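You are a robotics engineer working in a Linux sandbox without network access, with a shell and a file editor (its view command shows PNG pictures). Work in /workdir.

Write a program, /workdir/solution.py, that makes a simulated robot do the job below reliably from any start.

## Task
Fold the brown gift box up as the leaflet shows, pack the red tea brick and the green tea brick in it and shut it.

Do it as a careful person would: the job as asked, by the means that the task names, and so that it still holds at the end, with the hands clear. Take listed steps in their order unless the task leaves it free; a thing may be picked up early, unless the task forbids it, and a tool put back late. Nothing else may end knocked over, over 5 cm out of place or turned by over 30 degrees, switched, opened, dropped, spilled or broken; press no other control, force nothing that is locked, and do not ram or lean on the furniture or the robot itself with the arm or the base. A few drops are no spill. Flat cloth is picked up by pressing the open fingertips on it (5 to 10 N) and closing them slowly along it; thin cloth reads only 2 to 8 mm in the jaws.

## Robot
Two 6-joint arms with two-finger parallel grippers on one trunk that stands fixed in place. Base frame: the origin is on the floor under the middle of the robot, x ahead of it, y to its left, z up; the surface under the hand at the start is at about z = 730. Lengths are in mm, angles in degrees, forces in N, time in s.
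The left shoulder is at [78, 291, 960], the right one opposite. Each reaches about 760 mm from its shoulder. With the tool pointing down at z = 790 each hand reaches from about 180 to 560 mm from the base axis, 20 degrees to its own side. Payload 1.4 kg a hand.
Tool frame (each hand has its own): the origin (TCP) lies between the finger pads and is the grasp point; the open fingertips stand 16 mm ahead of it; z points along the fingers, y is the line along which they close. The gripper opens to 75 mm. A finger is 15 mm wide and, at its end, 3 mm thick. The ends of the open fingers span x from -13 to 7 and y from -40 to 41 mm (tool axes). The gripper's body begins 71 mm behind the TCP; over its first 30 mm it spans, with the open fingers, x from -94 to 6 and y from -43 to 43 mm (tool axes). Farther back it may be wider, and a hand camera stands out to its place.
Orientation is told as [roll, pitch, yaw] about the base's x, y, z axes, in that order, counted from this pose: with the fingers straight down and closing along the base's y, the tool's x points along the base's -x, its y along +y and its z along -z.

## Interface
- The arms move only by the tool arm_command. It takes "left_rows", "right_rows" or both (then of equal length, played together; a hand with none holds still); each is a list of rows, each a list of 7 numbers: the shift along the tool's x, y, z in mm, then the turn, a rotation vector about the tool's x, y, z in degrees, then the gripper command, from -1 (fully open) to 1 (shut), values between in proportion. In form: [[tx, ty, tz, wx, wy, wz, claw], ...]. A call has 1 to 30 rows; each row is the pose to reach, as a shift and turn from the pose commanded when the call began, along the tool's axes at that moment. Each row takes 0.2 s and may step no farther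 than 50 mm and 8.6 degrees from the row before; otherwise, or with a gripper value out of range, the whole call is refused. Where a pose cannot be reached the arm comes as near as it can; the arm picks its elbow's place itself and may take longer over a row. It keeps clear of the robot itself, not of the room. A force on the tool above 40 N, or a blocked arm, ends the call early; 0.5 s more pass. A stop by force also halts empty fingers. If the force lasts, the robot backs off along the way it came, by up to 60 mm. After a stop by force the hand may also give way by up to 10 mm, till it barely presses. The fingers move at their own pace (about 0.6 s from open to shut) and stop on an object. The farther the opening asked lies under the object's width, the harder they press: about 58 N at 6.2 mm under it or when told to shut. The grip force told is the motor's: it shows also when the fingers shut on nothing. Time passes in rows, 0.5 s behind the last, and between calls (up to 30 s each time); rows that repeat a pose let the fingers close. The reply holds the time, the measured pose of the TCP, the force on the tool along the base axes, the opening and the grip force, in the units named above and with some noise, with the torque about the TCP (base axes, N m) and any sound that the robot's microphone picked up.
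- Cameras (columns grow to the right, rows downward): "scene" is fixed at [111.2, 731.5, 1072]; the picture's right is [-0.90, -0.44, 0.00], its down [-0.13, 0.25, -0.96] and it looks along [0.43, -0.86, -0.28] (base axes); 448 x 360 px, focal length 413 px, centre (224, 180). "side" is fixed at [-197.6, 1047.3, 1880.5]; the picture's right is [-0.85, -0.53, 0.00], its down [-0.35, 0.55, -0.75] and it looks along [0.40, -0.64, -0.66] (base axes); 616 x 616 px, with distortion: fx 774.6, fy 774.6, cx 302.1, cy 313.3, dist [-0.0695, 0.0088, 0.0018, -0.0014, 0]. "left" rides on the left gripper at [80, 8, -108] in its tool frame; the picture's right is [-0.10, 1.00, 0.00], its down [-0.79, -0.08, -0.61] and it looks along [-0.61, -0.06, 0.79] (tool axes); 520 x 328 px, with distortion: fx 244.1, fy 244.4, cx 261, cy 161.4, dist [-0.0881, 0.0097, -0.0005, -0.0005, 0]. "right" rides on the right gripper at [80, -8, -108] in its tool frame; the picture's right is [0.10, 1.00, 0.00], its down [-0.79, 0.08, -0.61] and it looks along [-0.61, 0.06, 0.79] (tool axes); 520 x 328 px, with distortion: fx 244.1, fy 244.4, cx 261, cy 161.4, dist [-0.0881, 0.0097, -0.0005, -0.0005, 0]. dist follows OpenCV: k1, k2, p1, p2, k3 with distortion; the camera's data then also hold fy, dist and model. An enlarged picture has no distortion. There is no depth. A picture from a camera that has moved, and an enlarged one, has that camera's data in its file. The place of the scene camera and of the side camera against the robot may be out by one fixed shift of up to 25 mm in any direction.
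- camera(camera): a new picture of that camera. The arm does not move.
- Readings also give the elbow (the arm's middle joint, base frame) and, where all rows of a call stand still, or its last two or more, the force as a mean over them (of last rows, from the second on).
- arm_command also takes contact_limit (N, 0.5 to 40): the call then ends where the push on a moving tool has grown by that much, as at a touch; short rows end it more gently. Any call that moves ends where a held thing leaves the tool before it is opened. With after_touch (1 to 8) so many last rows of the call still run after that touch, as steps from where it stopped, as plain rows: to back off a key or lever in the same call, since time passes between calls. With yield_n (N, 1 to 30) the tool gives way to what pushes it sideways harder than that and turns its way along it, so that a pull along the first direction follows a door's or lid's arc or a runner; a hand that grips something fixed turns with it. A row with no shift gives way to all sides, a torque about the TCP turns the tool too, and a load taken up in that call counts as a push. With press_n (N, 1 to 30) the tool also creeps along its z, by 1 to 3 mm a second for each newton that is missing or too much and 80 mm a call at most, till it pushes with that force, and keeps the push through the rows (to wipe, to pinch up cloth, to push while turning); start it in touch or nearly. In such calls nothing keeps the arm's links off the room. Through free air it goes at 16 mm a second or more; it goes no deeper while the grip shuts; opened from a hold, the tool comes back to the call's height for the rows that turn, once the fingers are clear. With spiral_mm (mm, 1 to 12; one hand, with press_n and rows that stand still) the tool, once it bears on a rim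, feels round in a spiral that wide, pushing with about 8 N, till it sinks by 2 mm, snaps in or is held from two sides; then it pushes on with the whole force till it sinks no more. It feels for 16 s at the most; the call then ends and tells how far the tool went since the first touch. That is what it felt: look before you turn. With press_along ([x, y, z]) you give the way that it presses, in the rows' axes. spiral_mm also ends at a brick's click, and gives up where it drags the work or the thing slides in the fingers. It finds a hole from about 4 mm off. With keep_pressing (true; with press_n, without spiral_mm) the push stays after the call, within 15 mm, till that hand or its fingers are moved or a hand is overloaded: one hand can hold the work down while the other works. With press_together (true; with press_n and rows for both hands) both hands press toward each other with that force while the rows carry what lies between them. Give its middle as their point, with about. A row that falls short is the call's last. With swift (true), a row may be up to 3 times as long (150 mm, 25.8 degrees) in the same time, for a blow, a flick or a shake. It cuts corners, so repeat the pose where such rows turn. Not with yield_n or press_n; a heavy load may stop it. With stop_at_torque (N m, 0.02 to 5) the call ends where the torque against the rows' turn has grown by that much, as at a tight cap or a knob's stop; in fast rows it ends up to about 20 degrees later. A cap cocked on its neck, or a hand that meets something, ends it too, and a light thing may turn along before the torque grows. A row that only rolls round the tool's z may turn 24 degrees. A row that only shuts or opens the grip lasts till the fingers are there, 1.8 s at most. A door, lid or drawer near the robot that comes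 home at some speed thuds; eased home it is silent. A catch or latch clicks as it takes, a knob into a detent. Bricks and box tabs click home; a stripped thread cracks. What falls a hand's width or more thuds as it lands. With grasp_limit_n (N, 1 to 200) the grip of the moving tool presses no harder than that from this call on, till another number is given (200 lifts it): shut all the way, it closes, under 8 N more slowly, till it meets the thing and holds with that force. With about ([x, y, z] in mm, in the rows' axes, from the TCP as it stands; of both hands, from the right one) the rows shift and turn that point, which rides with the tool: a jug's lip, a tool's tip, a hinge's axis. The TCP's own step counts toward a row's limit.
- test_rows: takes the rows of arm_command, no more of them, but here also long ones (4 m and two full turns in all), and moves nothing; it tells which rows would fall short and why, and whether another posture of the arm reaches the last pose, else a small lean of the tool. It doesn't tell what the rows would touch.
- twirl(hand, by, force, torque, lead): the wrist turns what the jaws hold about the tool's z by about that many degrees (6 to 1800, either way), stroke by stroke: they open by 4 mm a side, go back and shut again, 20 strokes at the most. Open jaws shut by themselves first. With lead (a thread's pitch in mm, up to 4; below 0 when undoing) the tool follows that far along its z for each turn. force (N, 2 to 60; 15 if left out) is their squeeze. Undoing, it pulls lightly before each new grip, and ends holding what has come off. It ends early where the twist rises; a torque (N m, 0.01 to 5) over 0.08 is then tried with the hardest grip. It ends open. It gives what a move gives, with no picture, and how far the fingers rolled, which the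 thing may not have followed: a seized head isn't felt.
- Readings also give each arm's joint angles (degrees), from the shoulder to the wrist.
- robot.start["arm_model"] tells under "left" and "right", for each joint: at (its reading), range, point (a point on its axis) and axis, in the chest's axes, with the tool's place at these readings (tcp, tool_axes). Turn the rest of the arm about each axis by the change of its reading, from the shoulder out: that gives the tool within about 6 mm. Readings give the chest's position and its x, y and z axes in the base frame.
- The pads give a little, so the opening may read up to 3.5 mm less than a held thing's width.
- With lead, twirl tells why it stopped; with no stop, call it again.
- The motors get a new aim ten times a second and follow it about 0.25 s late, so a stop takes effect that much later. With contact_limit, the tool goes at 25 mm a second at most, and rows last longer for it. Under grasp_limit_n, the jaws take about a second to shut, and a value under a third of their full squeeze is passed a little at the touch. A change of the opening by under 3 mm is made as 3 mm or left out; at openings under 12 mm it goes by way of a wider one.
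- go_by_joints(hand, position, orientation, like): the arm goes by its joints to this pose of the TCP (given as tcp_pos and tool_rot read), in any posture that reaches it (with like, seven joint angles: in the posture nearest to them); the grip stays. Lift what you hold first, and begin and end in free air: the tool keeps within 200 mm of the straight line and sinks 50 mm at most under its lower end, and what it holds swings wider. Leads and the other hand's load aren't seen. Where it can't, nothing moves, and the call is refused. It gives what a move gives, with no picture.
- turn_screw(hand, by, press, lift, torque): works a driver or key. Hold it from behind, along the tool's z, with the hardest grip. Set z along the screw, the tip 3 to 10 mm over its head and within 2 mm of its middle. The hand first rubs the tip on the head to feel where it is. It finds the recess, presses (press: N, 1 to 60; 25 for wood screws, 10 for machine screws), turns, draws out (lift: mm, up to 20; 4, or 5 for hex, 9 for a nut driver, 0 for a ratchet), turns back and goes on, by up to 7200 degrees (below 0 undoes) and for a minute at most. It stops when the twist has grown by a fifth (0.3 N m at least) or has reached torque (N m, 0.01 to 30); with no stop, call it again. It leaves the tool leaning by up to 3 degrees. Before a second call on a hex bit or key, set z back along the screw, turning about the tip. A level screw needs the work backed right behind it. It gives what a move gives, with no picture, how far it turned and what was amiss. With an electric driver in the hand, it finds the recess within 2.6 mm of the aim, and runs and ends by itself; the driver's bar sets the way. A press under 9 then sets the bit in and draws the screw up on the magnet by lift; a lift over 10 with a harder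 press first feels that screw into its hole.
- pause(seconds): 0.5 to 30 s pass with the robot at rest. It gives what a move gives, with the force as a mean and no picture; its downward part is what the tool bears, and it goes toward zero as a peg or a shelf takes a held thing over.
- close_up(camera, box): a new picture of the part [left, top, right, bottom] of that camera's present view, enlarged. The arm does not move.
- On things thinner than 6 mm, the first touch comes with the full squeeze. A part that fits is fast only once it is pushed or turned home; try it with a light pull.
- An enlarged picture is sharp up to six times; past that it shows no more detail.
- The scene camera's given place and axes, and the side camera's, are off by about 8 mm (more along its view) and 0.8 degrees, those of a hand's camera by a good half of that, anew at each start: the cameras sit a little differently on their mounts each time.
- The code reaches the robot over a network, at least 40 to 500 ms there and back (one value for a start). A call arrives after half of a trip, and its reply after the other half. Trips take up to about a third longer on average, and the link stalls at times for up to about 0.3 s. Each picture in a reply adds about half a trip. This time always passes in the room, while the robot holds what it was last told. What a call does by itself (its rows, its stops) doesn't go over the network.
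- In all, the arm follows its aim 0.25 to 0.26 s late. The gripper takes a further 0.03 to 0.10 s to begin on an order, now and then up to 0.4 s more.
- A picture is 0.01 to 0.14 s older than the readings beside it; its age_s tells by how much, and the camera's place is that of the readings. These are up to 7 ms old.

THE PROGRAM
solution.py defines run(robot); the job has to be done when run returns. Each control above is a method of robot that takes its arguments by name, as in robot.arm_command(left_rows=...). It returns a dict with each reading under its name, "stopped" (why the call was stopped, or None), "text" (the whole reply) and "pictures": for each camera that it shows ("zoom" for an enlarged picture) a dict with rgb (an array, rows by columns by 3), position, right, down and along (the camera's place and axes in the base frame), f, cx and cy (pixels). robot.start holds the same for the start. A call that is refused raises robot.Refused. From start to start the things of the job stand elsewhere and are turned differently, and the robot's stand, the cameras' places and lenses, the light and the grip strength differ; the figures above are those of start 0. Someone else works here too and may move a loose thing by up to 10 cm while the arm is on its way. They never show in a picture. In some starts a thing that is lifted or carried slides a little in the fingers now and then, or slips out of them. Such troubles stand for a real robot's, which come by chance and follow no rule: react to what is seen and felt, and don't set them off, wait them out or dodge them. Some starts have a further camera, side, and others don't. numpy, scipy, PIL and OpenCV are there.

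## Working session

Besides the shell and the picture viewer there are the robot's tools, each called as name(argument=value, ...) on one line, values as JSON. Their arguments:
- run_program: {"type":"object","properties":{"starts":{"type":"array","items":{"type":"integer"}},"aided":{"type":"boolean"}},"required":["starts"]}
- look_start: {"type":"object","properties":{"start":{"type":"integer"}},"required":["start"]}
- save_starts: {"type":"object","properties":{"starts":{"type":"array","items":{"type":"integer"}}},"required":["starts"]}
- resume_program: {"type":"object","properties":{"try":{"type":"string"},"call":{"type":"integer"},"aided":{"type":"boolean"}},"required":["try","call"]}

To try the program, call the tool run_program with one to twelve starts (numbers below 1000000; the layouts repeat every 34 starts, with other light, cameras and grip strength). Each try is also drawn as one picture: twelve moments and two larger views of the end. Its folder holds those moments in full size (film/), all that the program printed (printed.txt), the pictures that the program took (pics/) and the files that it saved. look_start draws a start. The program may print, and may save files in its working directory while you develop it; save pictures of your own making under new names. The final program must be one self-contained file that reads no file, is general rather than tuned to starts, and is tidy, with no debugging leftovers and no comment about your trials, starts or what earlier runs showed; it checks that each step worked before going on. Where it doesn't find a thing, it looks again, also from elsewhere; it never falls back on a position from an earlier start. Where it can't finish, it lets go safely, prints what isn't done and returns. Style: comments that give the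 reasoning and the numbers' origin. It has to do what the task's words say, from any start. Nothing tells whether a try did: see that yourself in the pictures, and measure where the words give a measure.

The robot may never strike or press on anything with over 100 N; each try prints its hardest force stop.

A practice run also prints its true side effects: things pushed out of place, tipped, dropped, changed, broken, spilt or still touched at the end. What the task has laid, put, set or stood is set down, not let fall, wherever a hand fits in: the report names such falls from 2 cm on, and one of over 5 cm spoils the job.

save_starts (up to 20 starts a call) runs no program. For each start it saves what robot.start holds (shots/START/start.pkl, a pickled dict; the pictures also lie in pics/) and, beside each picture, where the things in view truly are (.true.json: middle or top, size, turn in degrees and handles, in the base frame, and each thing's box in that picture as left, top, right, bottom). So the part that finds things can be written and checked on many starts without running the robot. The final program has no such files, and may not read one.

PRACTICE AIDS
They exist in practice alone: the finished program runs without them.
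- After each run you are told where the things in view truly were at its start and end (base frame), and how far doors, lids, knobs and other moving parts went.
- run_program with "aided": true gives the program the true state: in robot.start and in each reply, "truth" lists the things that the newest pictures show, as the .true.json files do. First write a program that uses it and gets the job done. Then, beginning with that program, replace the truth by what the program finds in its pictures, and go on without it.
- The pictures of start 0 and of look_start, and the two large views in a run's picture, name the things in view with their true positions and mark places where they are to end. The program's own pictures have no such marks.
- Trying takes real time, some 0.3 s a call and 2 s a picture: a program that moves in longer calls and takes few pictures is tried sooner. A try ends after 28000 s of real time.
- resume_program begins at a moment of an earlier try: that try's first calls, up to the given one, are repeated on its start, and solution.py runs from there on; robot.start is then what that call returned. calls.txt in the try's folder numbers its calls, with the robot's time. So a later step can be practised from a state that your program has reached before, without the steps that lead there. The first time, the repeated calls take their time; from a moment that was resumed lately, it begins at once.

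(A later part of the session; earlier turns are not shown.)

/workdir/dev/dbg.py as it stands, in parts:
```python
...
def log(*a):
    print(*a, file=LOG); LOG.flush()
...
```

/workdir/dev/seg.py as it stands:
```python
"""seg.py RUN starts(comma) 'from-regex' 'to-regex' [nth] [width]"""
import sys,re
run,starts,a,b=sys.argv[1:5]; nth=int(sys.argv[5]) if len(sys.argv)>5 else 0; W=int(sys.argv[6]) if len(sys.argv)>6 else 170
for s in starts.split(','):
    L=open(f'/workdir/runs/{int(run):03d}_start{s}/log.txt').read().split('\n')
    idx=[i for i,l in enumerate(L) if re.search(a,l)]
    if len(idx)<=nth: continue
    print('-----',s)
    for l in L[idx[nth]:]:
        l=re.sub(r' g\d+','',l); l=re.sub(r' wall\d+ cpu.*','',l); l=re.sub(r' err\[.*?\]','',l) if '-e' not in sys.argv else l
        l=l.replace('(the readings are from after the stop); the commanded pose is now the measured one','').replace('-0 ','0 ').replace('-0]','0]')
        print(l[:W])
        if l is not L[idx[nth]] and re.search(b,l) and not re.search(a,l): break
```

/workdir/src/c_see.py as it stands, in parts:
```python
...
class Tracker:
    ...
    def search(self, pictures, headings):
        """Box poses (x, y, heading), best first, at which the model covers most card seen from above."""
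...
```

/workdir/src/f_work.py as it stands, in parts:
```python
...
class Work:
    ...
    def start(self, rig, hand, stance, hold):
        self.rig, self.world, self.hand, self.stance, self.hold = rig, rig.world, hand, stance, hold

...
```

```bash
cd /workdir; python3 dev/seg.py 48 4,2,11,13,19,32,3,5 'WORK tabs' 'mark (tabs|recov)' 0 140 | grep -v "^hold\|^overlook\|== mark\|^ready\|^opened" | sed -E 's/ c[0-9]+ t[0-9]+//; s/ B\[[^]]*\]-?[0-9]+//; s/ [lr]:F\[[^]]*\] w0.0//'
```

```text
----- 4
WORK tabs left 12
  look right c230 met0.87 box[438.7 169.3 -73.9]
  look left c235 met0.79 box[438.7 169.3 -73.8] WT=51/55 IW=20/14
touch -1 [-1.3 -2.2 0.0] [-0.3 -1.2 -0.7] [0 1 4]
stood l:F[-8 3 -2] w64.8 tilt1 LFE=98 RFE=98 LS=82 RS=82 FW=91 WT=52 15 [1.0 29.5] [-0.0 -0.0 -0.7
turn95 l:F[-8 2 9] w37.4 LFE=100 RFE=100 WT=60 IW=32 BW=1 [37.1 42.3] [3.4 26.0]
turn135 l:F[-5 3 13] w31.1 LFE=95 RFE=95 LS=84 RS=84 WT=54 IW=76 [33.1 26.4] [2.3 22.6]
  # 246 ['stopped in row 2 (left hand): the held thing left the tool; the commanded pose is now the measured one']
down l:F[-6 1 9] w28.3 LFE=91 RFE=91 LS=88 RS=88 FW=89 WT=85 IW=64 [30.2 4.9] [1.9 4.5]
squeezed l:F[-3 3 8] w8.4 LFE=90 RFE=90 FW=90 WT=72 IW=108 [2.1 5.6]
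  look left c251 met0.81 box[438.7 169.4 -73.4] LFE=82/90 RS=84/88 RFE=81/90
  # 257 ['heard: click, click']
touch 1.5 [-1.3 1.2 -0.0] [0.2 -0.4 5.1] [2 2 7]
pressed r:F[4 -1 20] w0.0 WT=89 IW=90
rolled r:F[0 1 -1] w0.0 FW=89
----- 2
WORK tabs left 12
  look right c305 met0.71 box[405.8 157.7 -118.4] WT=52/48
  look left c310 met0.85 box[405.7 157.7 -118.5] RS=83/78
touch -1 [0.5 -1.7 -0.0] [-0.1 0.4 1.9] [-2 1 4]
stood l:F[-10 1 -2] w64.3 tilt1 LFE=102 RS=77 RFE=101 LS=80 RBE=-5 FW=92 WT=44 BW=1 15 [3.7 28.4]
turn95 l:F[-6 1 11] w41.6 LFE=86 RS=74 RFE=99 LS=80 RBE=-6 FW=76 WT=29 IW=71 [43.0 46.2] [5.9 27.3
turn135 l:F[-2 -2 18] w37.8 LFE=98 RS=78 RFE=115 FW=92 WT=-11 IW=107 [50.2 30.4] [13.1 23.5]
down l:F[-1 -1 36] w37.1 LFE=108 RS=80 RFE=117 RBE=-6 FW=93 WT=-12 IW=110 [51.3 18.9] [14.3 15.7]
squeezed l:F[2 -3 34] w36.4 LFE=102 RFE=111 FW=89 WT=-9 IW=111 [9.3 16.1]
  look left c324 met0.64 box[405.7 157.8 -118.8] FW=82/52 WT=81/5 IW=99/64 LS=84/80
touch -1 [-12.0 -12.0 -0.0] [-8.6 3.1 2.1] [3 5 7]
pressed l:F[-4 0 4] w2.0 FW=11 WT=16 IW=72 BW=0
touch 1.5 [-12.0 -12.0 -0.0] [-8.4 3.1 5.3] [4 5 6]
pressed l:F[-4 0 3] w2.0 RS=79 FW=14 IW=70
touch -7 [-12.0 -11.0 -0.0] [-8.9 2.7 -3.7] [4 5 4]
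pressed l:F[-4 0 3] w2.0 FW=2 WT=19 IW=77
rolled l:F[0 0 0] w1.8 tilt1 FW=33 WT=6 IW=51
----- 11
WORK tabs right 12
  look left c250 met0.91 box[430.0 -163.6 74.2]
  look right c256 met0.83 box[430.0 -163.6 74.1] WT=50/54 IW=17/13
touch -4 [-0.7 0.6 -0.0] [0.1 1.6 1.0] [-1 -2 6]
stood r:F[-7 -2 -2] w64.8 tilt1 RFE=98 WT=50 FW=91 RS=82 LFE=98 BW=1 LS=81 15 [0.7 31.6] [0.0 0.0 1
turn95 r:F[-7 0 8] w37.8 RFE=102 IW=32 WT=58 LFE=101 LS=82 [36.9 44.7] [3.0 27.9]
  # 267 ['stopped in row 7 (right hand): the held thing left the tool; the commanded pose is now the measured one']
turn135 r:F[-4 0 4] w29.0 RFE=94 IW=60 WT=77 FW=91 RS=87 LFE=94 LS=87 [32.0 22.5] [3.2 19.3]
down r:F[-5 1 6] w29.0 RFE=90 WT=88 FW=88 RS=88 LFE=90 LS=88 [31.6 4.2] [2.6 3.8]
squeezed r:F[-1 -4 8] w8.4 IW=110 WT=70 FW=90 LS=88 [3.0 5.0]
  look right c273 met0.88 box[430.1 -163.6 73.9] FW=86/90 WT=80/70 IW=99/108 LS=83/88 LFE=81/90 RFE=82/90
touch 1.5 [0.6 -0.8 0.0] [0.4 0.0 4.3] [-1 -1 6]
pressed r:F[0 -3 21] w0.0 IW=106
touch -1 [0.2 -0.4 -0.0] [0.1 -0.5 2.4] [-1 0 6]
pressed r:F[0 -4 23] w0.0 RS=88
touch 1.5 [0.6 -2.0 -0.0] [-0.1 0.2 4.3] [0 -1 5]
pressed r:F[-1 -4 22] w0.0 IW=105
rolled r:F[-1 0 -1] w0.0 RFE=84 IW=62 WT=54 FW=52 RS=86 LFE=82 BW=0 LS=84
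----- 13
WORK tabs right 12
  look left c203 met0.92 box[432.8 -164.8 74.4] RBE=-4/1
  look right c209 met0.82 box[432.8 -164.8 74.2] RBE=-4/1
touch -4 [0.6 -0.0 -0.0] [0.1 -0.5 0.1] [0 -2 6]
stood r:F[-8 -3 -1] w64.1 RFE=98 RS=81 FW=92 WT=50 LFE=99 LS=82 15 [2.4 30.8] [0.0 0.0 0.1]
turn95 r:F[-8 -2 9] w37.1 RFE=101 WT=56 IW=35 BW=1 LFE=101 [38.5 44.5] [5.3 27.8]
  # 219 ['stopped in row 7 (right hand): the held thing left the tool; the commanded pose is now the measured one']
turn135 r:F[-4 0 5] w29.3 RFE=93 RS=87 FW=90 WT=74 IW=62 LFE=93 LS=87 [34.8 22.7] [5.7 19.0]
down r:F[-4 1 6] w29.3 RFE=89 RS=88 FW=88 WT=87 LFE=89 LS=88 [34.6 2.9] [5.3 2.3]
squeezed r:F[0 -5 7] w8.4 RS=88 FW=90 WT=71 IW=110 LS=88 [5.5 3.3]
  look right c225 met0.70 box[432.9 -164.9 73.8] WT=81/70 IW=99/108 LFE=85/90 RFE=81/90 RBE=-4/1
touch 4 [1.2 0.8 -0.0] [0.5 -1.2 7.1] [2 -1 5]
pressed r:F[0 -1 16] w0.0 RFE=87 RS=90 FW=57 WT=56 IW=68 LFE=87 LS=90
touch -4 [-0.9 -0.1 -0.0] [2.7 -0.3 2.2] [1 -1 13]
pressed r:F[0 -3 23] w0.0 FW=56 WT=54 IW=71
touch 1.5 [-0.3 -2.6 -0.0] [1.5 0.2 7.0] [3 0 12]
pressed r:F[1 -1 15] w0.0 FW=55
rolled r:F[-1 -1 -1] w0.0 RFE=82 RS=84 FW=52 IW=62 BW=0 LFE=83 LS=84
----- 19
WORK tabs right 10
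  look left c245 met0.58 box[414.4 -155.1 123.1] FW=12/8 WT=59/153 IW=19/26 LFE=80/114 RS=85/76 RFE=79/83
  look right c249 met0.84 box[414.4 -155.1 123.1] FW=12/8 WT=36/153 IW=15/26 LFE=80/114 RS=85/76 RFE=78/83
touch -4 [2.0 -0.8 -0.0] [0.5 -0.7 1.0] [-2 -2 6]
stood r:F[-13 -2 -1] w64.9 tilt4 BW=4 RBE=-3 RS=63 LS=68 RFE=114 FW=47 WT=128 LFE=120 IW=50 15 [-
turn95 r:F[-7 -2 -1] w38.4 tilt4 LBE=1 RBE=-2 RFE=115 FW=48 WT=126 LFE=101 IW=51 [32.4 33.7] [-2.
turn135 r:F[-10 -3 -1] w31.7 tilt4 BW=4 RBE=-3 LS=52 RFE=119 FW=53 WT=120 LFE=106 IW=57 [24.5 15.
down r:F[-8 0 5] w31.0 BW=1 RFE=122 FW=56 WT=115 LFE=111 IW=62 [21.8 1.1] [-9.2 2.2]
  # 262 ['heard: click, click']
squeezed r:F[-1 -1 3] w8.3 LS=54 RFE=124 FW=87 WT=96 LFE=119 IW=86 [7.5 3.2]
  # 263 ['heard: click, click']
  look right c265 met0.77 box[414.3 -155.2 123.0] FW=83/43 WT=80/116 IW=99/65 LS=84/60 LFE=79/92 RS=85/65 RFE=79/98
rolled r:F[1 0 -1] w40.3 LID=0 RBE=-4 RS=65 LS=60 RFE=98 FW=42 WT=116 LFE=92 IW=65
----- 32
WORK tabs left 14
  look right c270 met0.82 box[426.2 1.5 -106.6] LS=86/80
  look left c275 met0.80 box[426.3 1.6 -106.6] LS=86/80
touch -7 [0.7 -0.6 -0.0] [-0.3 0.5 -1.2] [0 3 6]
stood l:F[-9 1 0] w64.2 RS=80 RFE=102 LS=79 FW=92 WT=48 LFE=100 15 [2.3 28.9] [-0.0 -0.0 -1.2]
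turn95 l:F[-7 0 7] w39.0 RS=88 RFE=91 LS=88 FW=70 WT=54 LFE=91 IW=66 [32.2 40.0] [-3.5 24.3]
  # 286 ['stopped in row 7 (left hand): the held thing left the tool; the commanded pose is now the measured one']
  # 287 ['stopped in row 1 (left hand): the held thing left the tool; the commanded pose is now the measured one']
turn135 l:F[-5 -2 -1] w28.9 RFE=89 FW=87 WT=75 LFE=89 IW=73 [32.4 17.5] [3.7 14.5]
down l:F[-5 2 15] w28.9 RFE=90 FW=88 WT=78 LFE=90 IW=71 [32.8 5.0] [3.9 4.6]
squeezed l:F[-3 2 11] w8.6 FW=90 WT=68 IW=112 [4.0 5.9]
  look left c293 met0.77 box[426.3 1.6 -106.7] WT=36/42 IW=66/60 LFE=79/83
rolled l:F[0 1 -1] w39.5 RS=80 RFE=82 LS=85 FW=50 WT=42 LFE=83 IW=60
AGAIN l:F[0 1 -1] w39.5 tabs the front wall does not lock
----- 3
WORK tabs left 14
  look right c250 met0.81 box[404.5 18.3 -101.9] RBE=-6/1
  look left c254 met0.87 box[404.5 18.3 -101.9] WT=50/55 IW=19/13 RBE=-6/1
touch -4 [0.9 -3.4 0.0] [0.6 0.0 -2.6] [2 3 5]
stood l:F[-9 2 0] w64.6 RFE=99 LFE=100 RS=81 LS=82 FW=92 WT=51 BW=1 15 [1.4 26.8] [-0.0 -0.0 -2.6]
turn95 l:F[-9 0 10] w37.7 RS=82 IW=38 BW=1 [34.9 40.7] [0.8 24.5]
  # 265 ['stopped in row 7 (left hand): the held thing left the tool; the commanded pose is now the measured one']
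turn135 l:F[-4 2 5] w29.7 RFE=93 LFE=93 RS=88 LS=88 FW=90 WT=81 IW=55 [28.7 18.7] [-0.8 15.9]
down l:F[-6 -2 7] w29.6 RFE=91 LFE=92 RS=89 LS=89 WT=90 IW=57 [28.4 1.2] [-1.2 1.3]
squeezed l:F[-3 5 8] w8.4 RFE=90 LFE=90 RS=88 LS=88 WT=68 IW=112 [-0.1 2.3]
  look left c271 met0.70 box[404.6 18.3 -101.8] FW=34/52 WT=35/26 RBE=-6/1
rolled l:F[0 1 -1] w39.8 RFE=82 LFE=83 RS=84 LS=85 FW=52 WT=26 IW=61
AGAIN l:F[0 1 -1] w39.8 tabs the front wall does not lock
----- 5
WORK tabs left 14
  look right c221 met0.90 box[386.8 7.8 -103.8]
  look left c226 met0.82 box[386.8 7.7 -103.8] WT=52/48
touch -7 [-0.5 -1.8 -0.0] [0.2 -1.2 -2.7] [0 4 8]
stood l:F[-9 1 -1] w64.6 tilt1 RFE=97 RS=81 FW=92 WT=45 BW=1 LFE=98 LS=81 15 [2.2 27.6] [-0.0 -0.0 -
turn95 l:F[-10 -2 12] w38.4 RFE=94 RS=82 FW=73 WT=23 IW=89 LFE=91 [29.4 39.9] [-5.9 24.7]
  # 237 ['stopped in row 7 (left hand): the held thing left the tool; the commanded pose is now the measured one']
turn135 l:F[-5 -1 3] w30.9 RFE=89 RS=88 FW=84 WT=41 IW=98 LFE=89 LS=88 [28.9 18.5] [-1.9 15.6]
  # 239 ['stopped in row 4 (left hand): the held thing left the tool; the commanded pose is now the measured one']
down l:F[-7 2 12] w29.9 RFE=90 RS=85 FW=89 WT=55 IW=89 LS=87 [29.2 3.8] [-0.7 3.6]
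squeezed l:F[-6 -2 9] w8.5 RS=88 FW=90 WT=63 IW=117 LFE=90 LS=87 [-0.5 4.3]
  look left c244 met0.84 box[386.8 7.8 -103.7] FW=44/50
rolled l:F[1 1 0] w39.4 RFE=82 RS=81 FW=50 WT=30 IW=63 LFE=82 LS=85
AGAIN l:F[1 1 0] w39.4 tabs the front wall does not lock
```

```bash
cd /workdir; cat > dev/panels.py <<'E'
"""compact history of the Panel works: panels.py RUN"""
import sys,re,glob
key={'left side':'LS','right side':'RS','lid flap':'LF','left lid wing':'LLW','right lid wing':'RLW','inner wall':'IW'}
for f in sorted(glob.glob(f'/workdir/runs/{int(sys.argv[1]):03d}_start*/log.txt'),key=lambda f:int(re.search(r'start(\d+)',f)[1])):
    now={}; cur=None; out=[]; t=0
    for l in open(f):
        if not l.startswith((' ','overlook')):
            for k,v in re.findall(r' ([A-Z]+)=(-?\d+)',l): now[k]=int(v)
        m=re.search(r' t(\d+)',l); t=int(m[1]) if m else t
        m=re.match(r'WORK (.*) (left|right) (-?\d+)',l)
        if m:
            cur=key.get(m[1]); t0=t
            if cur and (len(sys.argv)<3 or cur in sys.argv[2].split(',')): out.append(f'\n  {cur}{m[2][0]}{m[3]}:')
            else: cur=None
            continue
        if not cur: continue
        a=now.get(cur,0); w=re.findall(r' w([\d.]+)',l)
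        if l.startswith('pinched'): out.append(f'p{a}'+('' if 'True' in l else '!'))
        elif l.startswith('swung'): sw=f'{a}w{w[0] if w else ""}'
        elif l.startswith('bit '): 
            if w and float(w[0])<1: out.append('b-miss')
        elif l.startswith('bitten'): out.append(f'b({sw}){a}')
        elif l.startswith('held'): hd=a
        elif l.startswith('squeezed'): out.append(f's({hd}){a}')
        elif l.startswith('  look'):
            m=re.search(rf' {cur}=(-?\d+)/',l)
            if m: out.append(f'~{m[1]}')
        elif l.startswith('AGAIN'): out.append(f'AGAIN@{a}[{t-t0}s]'); cur=None
        elif l.startswith('== mark'): out.append(f'[{t-t0}s]'); cur=None
    print(re.search(r'start\d+',f)[0],' '.join(out))
E
python3 dev/panels.py 48 LS,RS,LF,LLW,RLW | cut -c1-210
```

```text
start1 
  RSr12: p11! ~5 p22 ~17 b(124w2.1)70 s(140)84 s(144)86 [178s] 
  LSr6: p10! ~6 p22 b(122w2.1)69 s(139)83 [139s]
start2 
  LSl15: p5! p16 b(118w2.0)66 s(139)83 [132s] 
  RSl6: p0! p0! p0! p4! p18 b(122w2.0)69 s(139)83 [206s] 
  LFl12: p6! p22 b(99w2.0)55 [94s] 
  LLWl8: p13! ~6 p25 b(127w2.0)72 s(163)98 [137s] 
  RLWr9: p0! p0! p0! p0! p0! p0! p0! p0! p0!
start3 
  LSl10: p17 b(125w1.8)71 s(142)85 [121s] 
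  RSr9: p15! ~5 p26 ~17 b(119w2.0)68 s(140)84 [151s]
start4 
  LSl12: p19! ~4 p32! b(128w1.8)72 s(143)86 [134s] 
  RSl8: p19! ~6 p28 b(121w2.1)68 s(142)85 [137s] 
  LFl12: p19 b(98w1.8)54 [72s] 
  LLWl7: p19 AGAIN@37[61s] 
  LLWl15: b(122w2.1)69 s(164)98 [78s] 
  RLWl15: p20 ~15 b(124w2.1)70 s(165)99 ~94 [105s]
start5 
  RSr13: p11! ~3 p24 ~19 b(121w2.0)68 s(140)84 [124s] 
  LSl10: p16 b(125w2.0)70 s(142)85 [101s]
start7 
  LSl15: p11! ~5 p25 b(124w1.9)70 s(141)84 [141s] 
  RSl8: p13! ~5 p24 b(124w1.9)70 s(139)83 [145s]
start9 
  RSr12: p18 b(121w2.0)68 s(141)84 [106s] 
  LSr4: p13! ~6 p26 ~20 b(126w2.0)71 ~67 s(142)85 [145s] 
  LFr12: p0! p0! p0! p18 AGAIN@21[143s] 
  LFr10: b(100w2.0)56 [50s] 
  LLWr12: p16 ~11 b-miss ~10 p28 ~20 b(125w2.0)71 s(164)99 ~94
start11 
  RSr12: p11! ~5 p22 ~16 b(124w2.1)69 s(140)83 s(144)86 [163s] 
  LSr7: p13! ~7 p26 b(124w2.1)69 s(141)84 [122s] 
  LFr12: p0! p0! p0! p18 AGAIN@26[121s] 
  LFr10: ~14 b(101w1.8)56 [39s] 
  LLWr12: p18 ~14 b(123w1.8)69 s(164)98 [97s] 
  RLWl12: p15! ~8 p29 ~21 b(124w2.1)69 s(163)98 [122s]
start13 
  RSr8: p16 b(121w1.7)68 s(140)84 [101s] 
  LSr7: p18 b(123w2.0)69 s(142)84 [104s] 
  LFr12: p19 b(101w2.0)56 [70s] 
  RLWr6: p18! ~7 p31 ~26 b(123w2.0)69 s(164)98 [129s] 
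  LLWl10: p0! p0! p1! p4! p21 b(124w2.0)70 s(163)98 [203s]
start15 
start19 
  RSr3: p18 b(125w2.0)70 s(142)84 [105s] 
  LSr7: p12! ~6 p23 b(120w2.0)67 s(139)83 [127s] 
  LFr10: p13! ~5 p26 ~18 b(100w2.0)56 [103s] 
  RLWr7: p12! p25 b(125w1.9)70 s(159)95 [131s] 
  LLWl10: p12! ~6 p26 ~20 b(122w2.0)69 s(162)97 [133s]
start32 
  LSr1: p18 b(120w2.1)68 s(140)83 s(143)85 [136s] 
  RSl8: p9! ~5 p20 b(122w2.1)68 s(136)81 s(138)83 [155s] 
  LFl12: p0! p1! p1! p1! p1! p1! p1! p1! p1! p1! p1! p1! AGAIN@1[259s] 
  LFl15: ~8 p19 b(96w2.1)53 [66s]
```

```bash
cd /workdir; f(){ python3 dev/seg.py 48 $1 "$2" 'XXXX' ${4:-0} 150 -e | head -$3 | sed -E 's/ c[0-9]+ t([0-9]+)/ t\1/'; }; f 2 'WORK right lid wing' 14; f 32 'WORK lid flap' 10;  f 9 'WORK lid flap' 28; f 2 'WORK right side' 26; f 4 'WORK left side' 28
```

```text
----- 2
WORK right lid wing right 9
  look right c521 met0.89 box[341.0 -76.5 -57.6] err[-0.1 10.4 0.4 -1.6 -0.6 4.3] FW=83/19 WT=80/6 IW=99/51 LBE=79/85
touch -4 [1.3 1.3 -0.0] [0.2 0.0 -2.0] [-2 -1 5]
rolled t1219 r:F[0 2 14] w3.8 B[339 -87]-59 RLW=0 [2.7 -1.7]
pinched t1222 r:F[1 2 0] w49.7 B[339 -88]-59 False
  look right c533 met0.84 box[340.4 -79.8 -58.4] err[-0.0 10.8 0.4 -1.7 -0.3 4.5] FW=83/19 WT=80/6 IW=99/51 LBE=79/85
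touch -4 [0.7 0.2 -0.0] [-0.0 0.2 -2.3] [0 -2 6]
rolled t1243 r:F[0 2 14] w4.3 B[338 -90]-60 [3.2 -1.5]
pinched t1246 r:F[0 1 -2] w49.1 B[338 -90]-60 False
  look right c545 met0.88 box[339.1 -82.1 -59.2] err[0.1 11.0 0.4 -1.7 -0.2 4.5] FW=83/19 WT=80/6 IW=99/51 LBE=79/85
touch -4 [1.6 0.3 -0.0] [0.5 0.8 -1.9] [0 -1 6]
rolled t1268 r:F[1 0 18] w14.2 B[337 -91]-61 [4.7 -1.8]
pinched t1271 r:F[1 2 -1] w49.0 B[336 -92]-61 False
----- 32
WORK lid flap left 12
  look left c407 met0.78 box[487.9 -1.3 103.0] err[-3.6 4.8 6.4 -0.7 3.6 3.1] FW=76/41 WT=79/53 IW=100/63 LFE=76/81 LBE=80/86 RFE=73/82
touch 4 [0.6 1.4 0.0] [-0.6 0.0 5.5] [-1 0 7]
rolled t932 l:F[-3 0 24] w13.5 B[487 -2]103 [9.2 3.8]
pinched t935 l:F[0 -2 0] w48.6 B[486 2]103 False
  look left c417 met0.78 box[487.8 4.0 103.2] err[-3.5 4.1 5.4 -0.5 3.6 3.0] FW=76/41 WT=79/53 IW=100/63 LFE=76/80 LBE=80/86 RFE=73/82
touch 4 [-0.3 1.5 0.0] [-0.0 0.1 5.0] [0 0 5]
rolled t953 l:F[-3 1 24] w11.7 B[486 4]103 LF=1 [9.7 3.4]
pinched t956 l:F[-1 -1 -1] w48.9 B[486 7]103 False
----- 9
WORK lid flap right 12
  look right c451 met0.79 box[486.2 -0.5 -104.3] err[5.8 -7.3 4.2 1.0 -2.0 -5.1] FW=75/41 WT=79/51 IW=100/66 LFE=71/82 RFE=77/82 RBE=80/84
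touch -1 [2.4 -3.1 0.0] [-0.6 -0.6 0.0] [-1 0 5]
rolled t1128 r:F[-5 2 28] w4.1 B[470 9]-102 [3.4 4.0]
pinched t1131 r:F[-1 1 0] w49.0 B[470 7]-102 BW=0 LID=0 False
  look right c463 met0.74 box[486.1 -4.1 -104.5] err[5.8 -6.9 3.9 0.9 -1.8 -5.1] FW=75/41 WT=79/51 IW=100/66 LFE=71/82 RFE=77/82 RBE=80/84
touch -4 [1.4 -0.5 0.0] [-1.3 -0.8 -0.9] [-1 -2 10]
rolled t1153 r:F[-4 1 29] w12.2 B[470 6]-102 [4.7 3.1]
pinched t1157 r:F[-1 1 0] w49.0 B[470 4]-102 False
  look right c475 met0.78 box[485.7 -6.8 -104.6] err[5.9 -6.7 3.9 0.9 -1.7 -5.0] FW=75/41 WT=79/51 IW=100/66 LFE=71/82 RFE=77/81 RBE=80/84
touch -1 [0.3 1.1 -0.0] [-1.0 -1.1 -0.1] [1 -1 5]
rolled t1179 r:F[-4 0 28] w8.2 B[470 3]-103 [3.5 3.6]
pinched t1182 r:F[-1 2 -1] w48.3 B[469 2]-103 False
  look right c487 met0.77 box[485.2 -9.1 -104.8] err[6.0 -6.6 4.0 1.0 -1.6 -5.0] FW=75/41 WT=79/51 IW=100/66 LFE=71/82 RFE=77/81
touch -4 [2.0 -0.4 -0.0] [-0.9 -1.2 -0.9] [-1 -2 11]
rolled t1204 r:F[1 0 30] w36.0 B[469 1]-103 LF=35 [6.5 2.2]
pinch top t1208 r:F[-2 2 28] w26.9 B[469 1]-103 LF=42 [-2.0 7.2]
pinched t1212 r:F[0 0 -1] w49.3 B[469 1]-103 LID=0 LF=18 True
  look right c500 met0.76 box[485.8 -8.4 -104.7] err[5.4 -7.4 3.5 0.2 -2.4 -4.8] FW=75/41 WT=78/51 IW=100/66 LFE=71/82 RFE=77/81
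touch -4 [1.2 -0.8 0.0] [-0.5 -1.8 -2.5] [0 -3 5]
under t1232 r:F[0 -1 1] w22.1 B[469 2]-103 [-25.6 1.2] [-24.4 2.9] [1.5 -2.5 1.7]
bit t1234 r:F[1 0 2] w2.7 B[466 13]-101 LF=24
  # 513 ['stopped in row 20 (right hand): the held thing left the tool; the commanded pose is now the measured one']
AGAIN t1239 r:F[1 -1 0] w0.0 B[470 78]-99 LF=21 lid flap stopped in row 20 (right hand): the held thing left the tool; the commanded pose is now 
overlook t1248 B[470 78]-99 FW=42 0.68 [482.0 73.2 -99.8] FW=72 WT=80 IW=100 LF=21 LS=84 LFE=69 LBE=82 RS=85 RFE=74 RBE=80
== mark recovered call 520 t1248
WORK lid flap right 10
----- 2
WORK right side left 6
  look left c109 met0.86 box[408.3 160.0 -118.9] err[-6.2 9.2 0.3 2.3 -2.6 -4.5] LBE=-8/0
touch -4 [1.1 -2.0 -0.0] [0.8 0.3 -1.8] [-1 2 7]
rolled t266 l:F[0 2 15] w6.1 B[409 153]-118 RS=0 [2.7 0.8]
pinched t269 l:F[0 2 -1] w57.4 B[408 154]-118 False
  look left c122 met0.83 box[405.7 161.8 -118.3] err[-5.9 9.0 0.4 2.6 -2.6 -4.6] LBE=-8/0
touch -4 [1.3 -0.8 -0.0] [0.0 0.5 -1.8] [-1 2 7]
rolled t291 l:F[-1 0 18] w20.7 B[407 155]-117 [4.9 0.9]
pinched t294 l:F[-1 1 -1] w57.6 B[406 156]-117 False
  look left c135 met0.87 box[403.9 163.6 -117.7] err[-5.8 8.7 0.6 2.7 -2.5 -4.7] LBE=-8/0
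touch -4 [0.0 -0.7 -0.0] [1.1 -0.9 -1.6] [-1 2 8]
rolled t316 l:F[0 1 13] w0.0 B[403 159]-116 [1.3 1.3]
pinched t319 l:F[-1 2 0] w57.2 B[403 159]-116 False
  look left c147 met0.86 box[400.7 166.3 -117.0] err[-5.5 8.4 0.8 2.9 -2.5 -4.8] LBE=-8/0
touch -4 [1.4 -0.6 -0.0] [0.7 0.4 -1.6] [-2 1 8]
rolled t341 l:F[-2 0 17] w23.8 B[402 159]-116 RS=4 [4.8 1.4]
pinched t344 l:F[0 1 -1] w57.2 B[402 160]-115 False
  look left c160 met0.91 box[399.4 167.5 -116.5] err[-5.4 8.2 0.8 3.0 -2.5 -4.9] LBE=-8/0
touch -4 [1.4 -1.3 -0.0] [0.3 0.5 -1.6] [-2 3 11]
rolled t366 l:F[-2 -1 17] w35.5 B[402 159]-116 RS=29 [-2.7 2.0]
pinch top t371 l:F[-1 -4 16] w34.7 B[402 159]-116 RS=43 [-1.5 2.9]
pinched t374 l:F[0 0 -2] w57.1 B[403 159]-116 RS=18 True
  look left c174 met0.78 box[399.5 165.0 -116.6] err[-6.1 11.0 0.1 4.1 -2.4 -3.4] LBE=-8/0
touch -1 [1.1 -0.3 0.0] [0.7 -0.9 -2.5] [-2 1 5]
under t390 l:F[0 -1 1] w22.1 B[404 158]-116 [-33.7 1.2] [-32.9 0.8] [0.8 0.0 0.6]
----- 4
WORK left side left 12
  look left c31 met0.89 box[452.6 37.2 1.5] err[2.5 2.5 2.9 -2.0 -0.1 -0.6]
touch -4 [0.8 -0.4 -0.0] [-0.0 0.7 0.1] [0 1 8]
rolled t84 l:F[2 -1 30] w44.1 B[446 37]1 LS=32 [8.2 2.6]
pinch top t88 l:F[2 -4 23] w0.0 B[445 40]1 LS=19 [-0.4 6.0]
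pinched t92 l:F[1 -2 -2] w57.7 B[444 39]2 False
  look left c44 met0.82 box[452.6 38.5 1.9] err[2.7 2.4 2.5 -2.0 -0.1 -0.7] LS=4/19
touch -4 [-0.0 -1.9 -0.0] [-0.4 -0.7 0.2] [-2 2 9]
rolled t114 l:F[2 -1 29] w40.9 B[444 39]2 LS=52 [7.7 2.8]
  # 54 ['stopped in row 10 (left hand): the force on the tool passed its limit at 40 N ']
pinched t120 l:F[2 -1 -1] w57.4 B[443 34]2 LS=32 False
  look left c58 met0.81 box[451.9 34.2 2.1] err[2.9 2.9 2.1 -2.0 -0.2 -0.7]
  look left c60 met0.76 box[451.6 34.5 2.1] err[3.2 3.6 3.9 -2.4 -1.6 -0.1]
touch 1.5 [0.8 0.9 0.0] [-1.9 -1.2 -2.3] [-2 2 6]
under t141 l:F[-1 0 1] w22.4 B[444 29]3 LS=25 [-26.1 4.8] [-23.9 6.8] [2.0 2.5 5.8]
bit t142 l:F[0 2 4] w2.8 B[443 16]2 LS=38
swung t151 l:F[0 -4 14] w1.8 B[437 47]-1 LS=128
bitten t155 l:F[0 0 -2] w29.7 B[440 45]2 LS=72
  look left c75 met0.83 box[448.4 42.9 2.2] err[5.0 0.3 1.1 -2.4 -0.1 -0.3]
touch 1.5 [1.7 3.6 0.0] [-0.7 1.1 -0.5] [1 -1 3]
over t176 l:F[3 -3 27] w31.5 B[440 45]2 LFE=-20 LS=143 LBE=-20 in53 w31 [49.9 0.8]
held t186 l:F[2 -2 27] w31.1 B[440 45]2 LFE=-22 LBE=-22
squeezed t191 l:F[-1 -1 -1] w74.9 B[440 43]2 LFE=-8 LS=86 LBE=-7
  look left c89 met0.78 box[448.3 41.0 2.6] err[5.0 0.4 -0.0 -2.4 0.1 -0.3]
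== mark left side call 89 t193
move left 21 [440 160] -75
  look left c91 met0.72 box[447.7 41.6 2.2] err[5.2 0.7 -0.3 -2.7 -0.5 -0.2]Traceback (most recent call last):
  File "/workdir/dev/seg.py", line 12, in <module>
    print(l[:W])
    ~~~~~^^^^^^^
BrokenPipeError: [Errno 32] Broken pipe
```

```bash
cd /workdir; python3 - <<'E'
import re,glob
for s in (1,2,3,4,5,7,9,11,13,19,32):
    out=[];cur=None
    for l in open(f'runs/048_start{s}/log.txt'):
        m=re.match(r'WORK (.*) (left|right) (-?\d+)',l)
        if m: cur=(''.join(w[0] for w in m[1].split()).upper(),m[2][0],m[3]); new=True
        if l.startswith('touch'): tz=re.findall(r'\[([^]]*)\]',l); t0=l.split()[1]
        if l.startswith(('rolled','over ')) and cur[0]!='T':
            F=re.search(cur[1]+r':F\[(\S+) (\S+) (\S+)\] w([\d.]+)',l)
            if new: out.append(f'|{cur[0]}{cur[1]}{cur[2]}'); new=False; n=0
            n+=1
            if n<4 or l[0]=='o': out.append(('S' if l[0]=='o' else '')+F[3]+('' if l[0]=='o' else '/'+F[4].split('.')[0]))
    print(s,' '.join(out))
E
sed -n 40,46p runs/048_start2/calls.txt | cut -c1-200
```

```text
1 |RSr12 27/43 27/42 S22 S23 |LSr6 22/43 19/34 S15 |IWr15 28/38
2 |LSl15 18/20 19/37 S17 |RSl6 15/6 18/20 13/0 S15 |IWl15 22/38 20/39 21/38 |LFl12 17/0 22/31 |LLWl8 30/36 27/27 S27 |RLWr9 14/3 14/4 18/14
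3 |LSl10 29/45 S24 |RSr9 22/44 23/40 S18 |IWl15 26/39
4 |LSl12 30/44 29/40 S27 |RSl8 31/45 27/42 S21 |IWl15 28/38 |LFl12 31/36 |LLWl7 24/35 |LLWl15 S24 |RLWl15 30/37 S23
5 |RSr13 24/43 23/43 S17 |LSl10 29/45 S23 |IWl15 27/39
7 |LSl15 29/44 27/40 S22 |RSl8 25/42 27/38 S17 |IWl15 26/39 28/39
9 |RSr12 29/43 S25 |LSr4 30/44 29/43 S19 |IWr15 25/39 26/37 |LFr12 28/4 29/12 28/8 |LLWr12 30/36 29/32 S26
11 |RSr12 28/43 28/42 S25 S24 |LSr7 26/43 26/43 S18 |IWr15 25/39 |LFr12 26/12 25/8 26/12 |LLWr12 28/35 S27 |RLWl12 21/31 19/27 S24
13 |RSr8 25/44 S18 |LSr7 27/46 S18 |IWr15 24/39 |LFr12 28/35 |RLWr6 24/36 24/34 S25 |LLWl10 23/14 22/11 14/0 S23
19 |RSr3 28/45 S23 |LSr7 19/42 18/35 S14 |IWr15 23/39 |LFr10 24/35 24/32 |RLWr7 26/34 28/34 S24 |LLWl10 15/29 21/34 S25
32 |LSr1 24/43 S21 S22 |RSl8 7/10 15/35 S12 S17 |IWl15 30/40 30/39 |LFl12 24/13 24/11 20/3 |LFl15 25/34
40 82.8 s arm_command
41 84.5 s arm_command
42 85.9 s arm_command
43 86.2 s camera
44 88.6 s arm_command
45 89.7 s arm_command
46 90.8 s arm_command
```

```bash
cd /workdir; f(){ python3 dev/seg.py 48 $1 "$2" "$3" ${5:-0} 150 2>/dev/null | head -$4 | sed -E 's/ c[0-9]+ t([0-9]+)/ t\1/'; }; f 4 'WORK left lid wing' 'recovered' 16;  f 11 'WORK lid flap' recov 40 | tail -9; f 15 'WORK room where the green' XX 7; grep -n brick runs/048_start15/log.txt | head -4 | cut -c1-200; f 4 'WORK back wall' END 70 | grep -v "^hold\|== mark\|  brick\|look"
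```

```text
----- 4
WORK left lid wing left 7
  look left c352 met0.76 box[486.4 -15.4 104.2] WT=76/90 IW=101/89 LS=87/91 LFE=83/90 LBE=80/85 RFE=83/90
touch -1 [-1.4 3.1 -0.0] [0.8 0.6 1.3] [-2 -1 4]
rolled t874 l:F[-1 2 24] w35.3 B[487 -18]104 LLW=33 [5.7 2.6]
pinch top t878 l:F[-1 -1 20] w27.3 B[487 -18]104 LLW=42 [-1.2 3.7]
pinched t882 l:F[0 0 -1] w49.7 B[487 -18]104 LLW=19 True
  look left c365 met0.64 box[487.3 -15.3 104.1] WT=76/90 IW=101/89 LS=87/91 LFE=83/90 LBE=80/85 RFE=83/90
touch -1 [-1.8 1.5 0.0] [1.4 0.6 0.9] [-4 0 7]
under t900 l:F[1 1 1] w21.7 B[489 -18]103 [-25.6 4.6] [-25.2 5.3] [-2.1 0.6 0.6]
bit t902 l:F[0 1 2] w2.8 B[504 -12]105 LLW=24
  # 377 ['stopped in row 23 (left hand): the held thing left the tool; the commanded pose is now the measured one']
AGAIN t907 l:F[1 2 0] w0.0 B[523 -11]106 LLW=37 RLW=1 left lid wing stopped in row 23 (left hand): the held thing left the tool; the commanded po
overlook t916 B[523 -11]106 0.75 [532.8 -7.8 106.5] FW=87 WT=76 IW=102 LF=54 LS=87 LFE=83 LBE=80 LLW=23 RS=86 RFE=83 RBE=83
== mark recovered call 384 t916
pinched t850 r:F[1 2 0] w48.6 B[470 -11]-104 LF=18 True
  look right c399 met0.84 box[475.3 -9.5 -103.9] FW=83/51 WT=81/54 IW=100/62 RBE=80/86
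touch 1.5 [-0.4 -0.5 0.0] [-0.2 -0.6 1.1] [-2 -2 4]
under t863 r:F[1 0 1] w21.7 B[471 -8]-104 [-25.9 4.8] [-22.5 5.5] [-0.9 0.2 0.4]
bit t865 r:F[1 0 3] w3.1 B[468 2]-103 LF=26
  # 409 ['stopped in row 24 (right hand): the held thing left the tool; the commanded pose is now the measured one']
AGAIN t870 r:F[1 -1 1] w0.0 B[470 62]-100 lid flap stopped in row 24 (right hand): the held thing left the tool; the commanded pose is now th
overlook t878 B[470 62]-100 FW=50 0.68 [480.0 69.4 -100.2] FW=79 WT=81 IW=100 LF=13 LS=84 LFE=76 LBE=84 RS=85 RFE=78 RBE=80
== mark recovered call 416 t878
----- 15
WORK room where the green brick lay right 15
  brick green [('[570 -130]', 141, 6.6)]
  brick green [('[603 -104]', 126, 2.9)]
  # 25 ['right hand out of reach, approached as far as the arm can: row 15 (row 15: joint 4 at its end (1 is at the shoulder); short by 29.0 mm and 0.
AGAIN t46 r:F[-1 1 1] w75.2 B[494 40]21 room where the green brick lay as the arm can: row 15 (row 15: joint 4 at its end (1 is at the shoulder); 
  # 27 ['right hand out of reach, approached as far as the arm can: row 4 (row 4: joint 4 at its end (1 is at the shoulder); short by 9.0 mm and 0.0 d
4:  brick red [('[509 297]', -24, 6.7), ('[518 290]', -17, 3.5), ('[522 288]', -4, 7.3)]
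5:  brick green [('[561 -146]', 122, 8.2), ('[565 -141]', 131, 7.6)]
7:WORK room where the red brick lay left 15
8:  brick red [('[514 304]', -19, 0.5)]
----- 4
WORK back wall right 12
gripped t1165 l:F[-3 -3 17] w0.0 r:F[1 -1 0] w2.1 B[462 68]-121 LF=70
lifted t1171 l:F[-3 -3 17] w0.0 r:F[2 -1 -1] w2.1 B[463 68]-120 BW=31 LID=14 LF=57
let go t1174 l:F[-3 -1 16] w0.0 r:F[1 0 0] w33.9 B[462 65]-121 BW=12 LID=0 LF=54
stands t1188 l:F[-2 -2 16] w0.0 r:F[3 -1 1] w0.0 B[462 65]-121 RBE=90 BW=91 LID=25
back up t1194 l:F[-1 0 -2] w0.0 r:F[-1 0 0] w0.0 B[462 65]-121 RBE=86 BW=44 LID=10
WORK red tea brick left 13
  pack plan 6.0 ([],)
brick gripped t1208 l:F[0 0 2] w47.6 B[462 65]-121 LBE=87
set down t1218 l:F[0 -4 6] w47.6 B[462 65]-121
packed t1220 l:F[-1 -1 -1] w59.5 B[462 65]-121
move left 21 [420 0] 105
gripped t1229 l:F[0 -1 1] w2.1 B[462 65]-121 tilt1
moved t1242 l:F[1 1 1] w30.1 B[428 -5]106
WORK green tea brick right 11
  pack plan 5.7 ([],)
brick gripped t1254 r:F[0 1 0] w47.6 B[428 -5]106
set down t1265 r:F[-1 2 9] w47.6 B[428 -5]106
packed t1267 r:F[1 -1 -1] w59.5 B[428 -5]106
WORK lid left 15
leaning t1295 l:F[1 1 2] w0.0 r:F[-4 -1 14] w0.0 B[427 -4]106 BW=91 LID=61 [77.0 92.2] [-1.9 34.7]
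taken t1306 l:F[1 0 1] w0.0 r:F[0 1 0] w21.0 B[427 -4]106 LFE=90 RFE=90 FW=89 LID=66 [77.2 91.3] [5.0 84.1]
ridge t1318 l:F[2 1 22] w0.0 r:F[0 0 1] w21.0 B[427 -4]106 LBE=90 RBE=90 [-22.7 25.7] [5.1 83.3]
placed t1318 l:F[2 1 22] w0.0 r:F[0 0 1] w21.0 B[427 -4]106 [-22.5 25.7] [4.7 84.4]
turn156 t1321 l:F[5 2 23] w0.0 r:F[-3 1 2] w21.0 B[427 -4]106 BW=90 LID=69 LF=67 [-22.7 25.6] [8.9 78.9]
turn158 t1323 l:F[4 -1 21] w0.0 r:F[-4 2 2] w21.0 B[427 -4]106 LBE=89 RBE=89 BW=84 LID=77 LF=78 [-26.0 26.1] [13.6 70.5]
turn159 t1325 l:F[4 1 18] w0.0 r:F[-5 -1 2] w21.3 B[427 -4]106 LID=78 LF=90 [-25.6 26.3] [15.9 65.6]
turn160 t1326 l:F[4 0 19] w0.0 r:F[-6 3 2] w21.3 B[427 -4]106 LID=80 LF=101 [-25.6 26.3] [18.2 60.0]
turn165 t1329 l:F[4 0 20] w0.0 r:F[-6 1 2] w21.3 B[427 -4]106 BW=86 LLW=97 RLW=98 LID=84 LF=105 [-25.5 26.3] [18.0 51.3]
turn169.5 t1331 l:F[4 0 19] w0.0 r:F[-5 2 2] w21.3 B[427 -4]106 LID=87 LF=106 [-25.3 26.3] [17.2 42.6]
released t1334 l:F[2 1 20] w0.0 r:F[2 1 1] w21.3 B[427 -4]106 BW=86 LID=89 LF=96 [-26.2 25.7] [10.2 42.0]
pressed t1344 l:F[-1 -1 0] w0.0 r:F[1 2 7] w20.6 B[430 -5]107 BW=87 LLW=96 RLW=96 LID=96 LF=84 [-135.8 90.6] [9.2 38.9]
shut t1350 l:F[-1 -1 0] w0.0 r:F[0 0 -1] w21.0 B[430 -7]107 RS=90 176.0221475368188
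END t1358 B[430 -7]107
```

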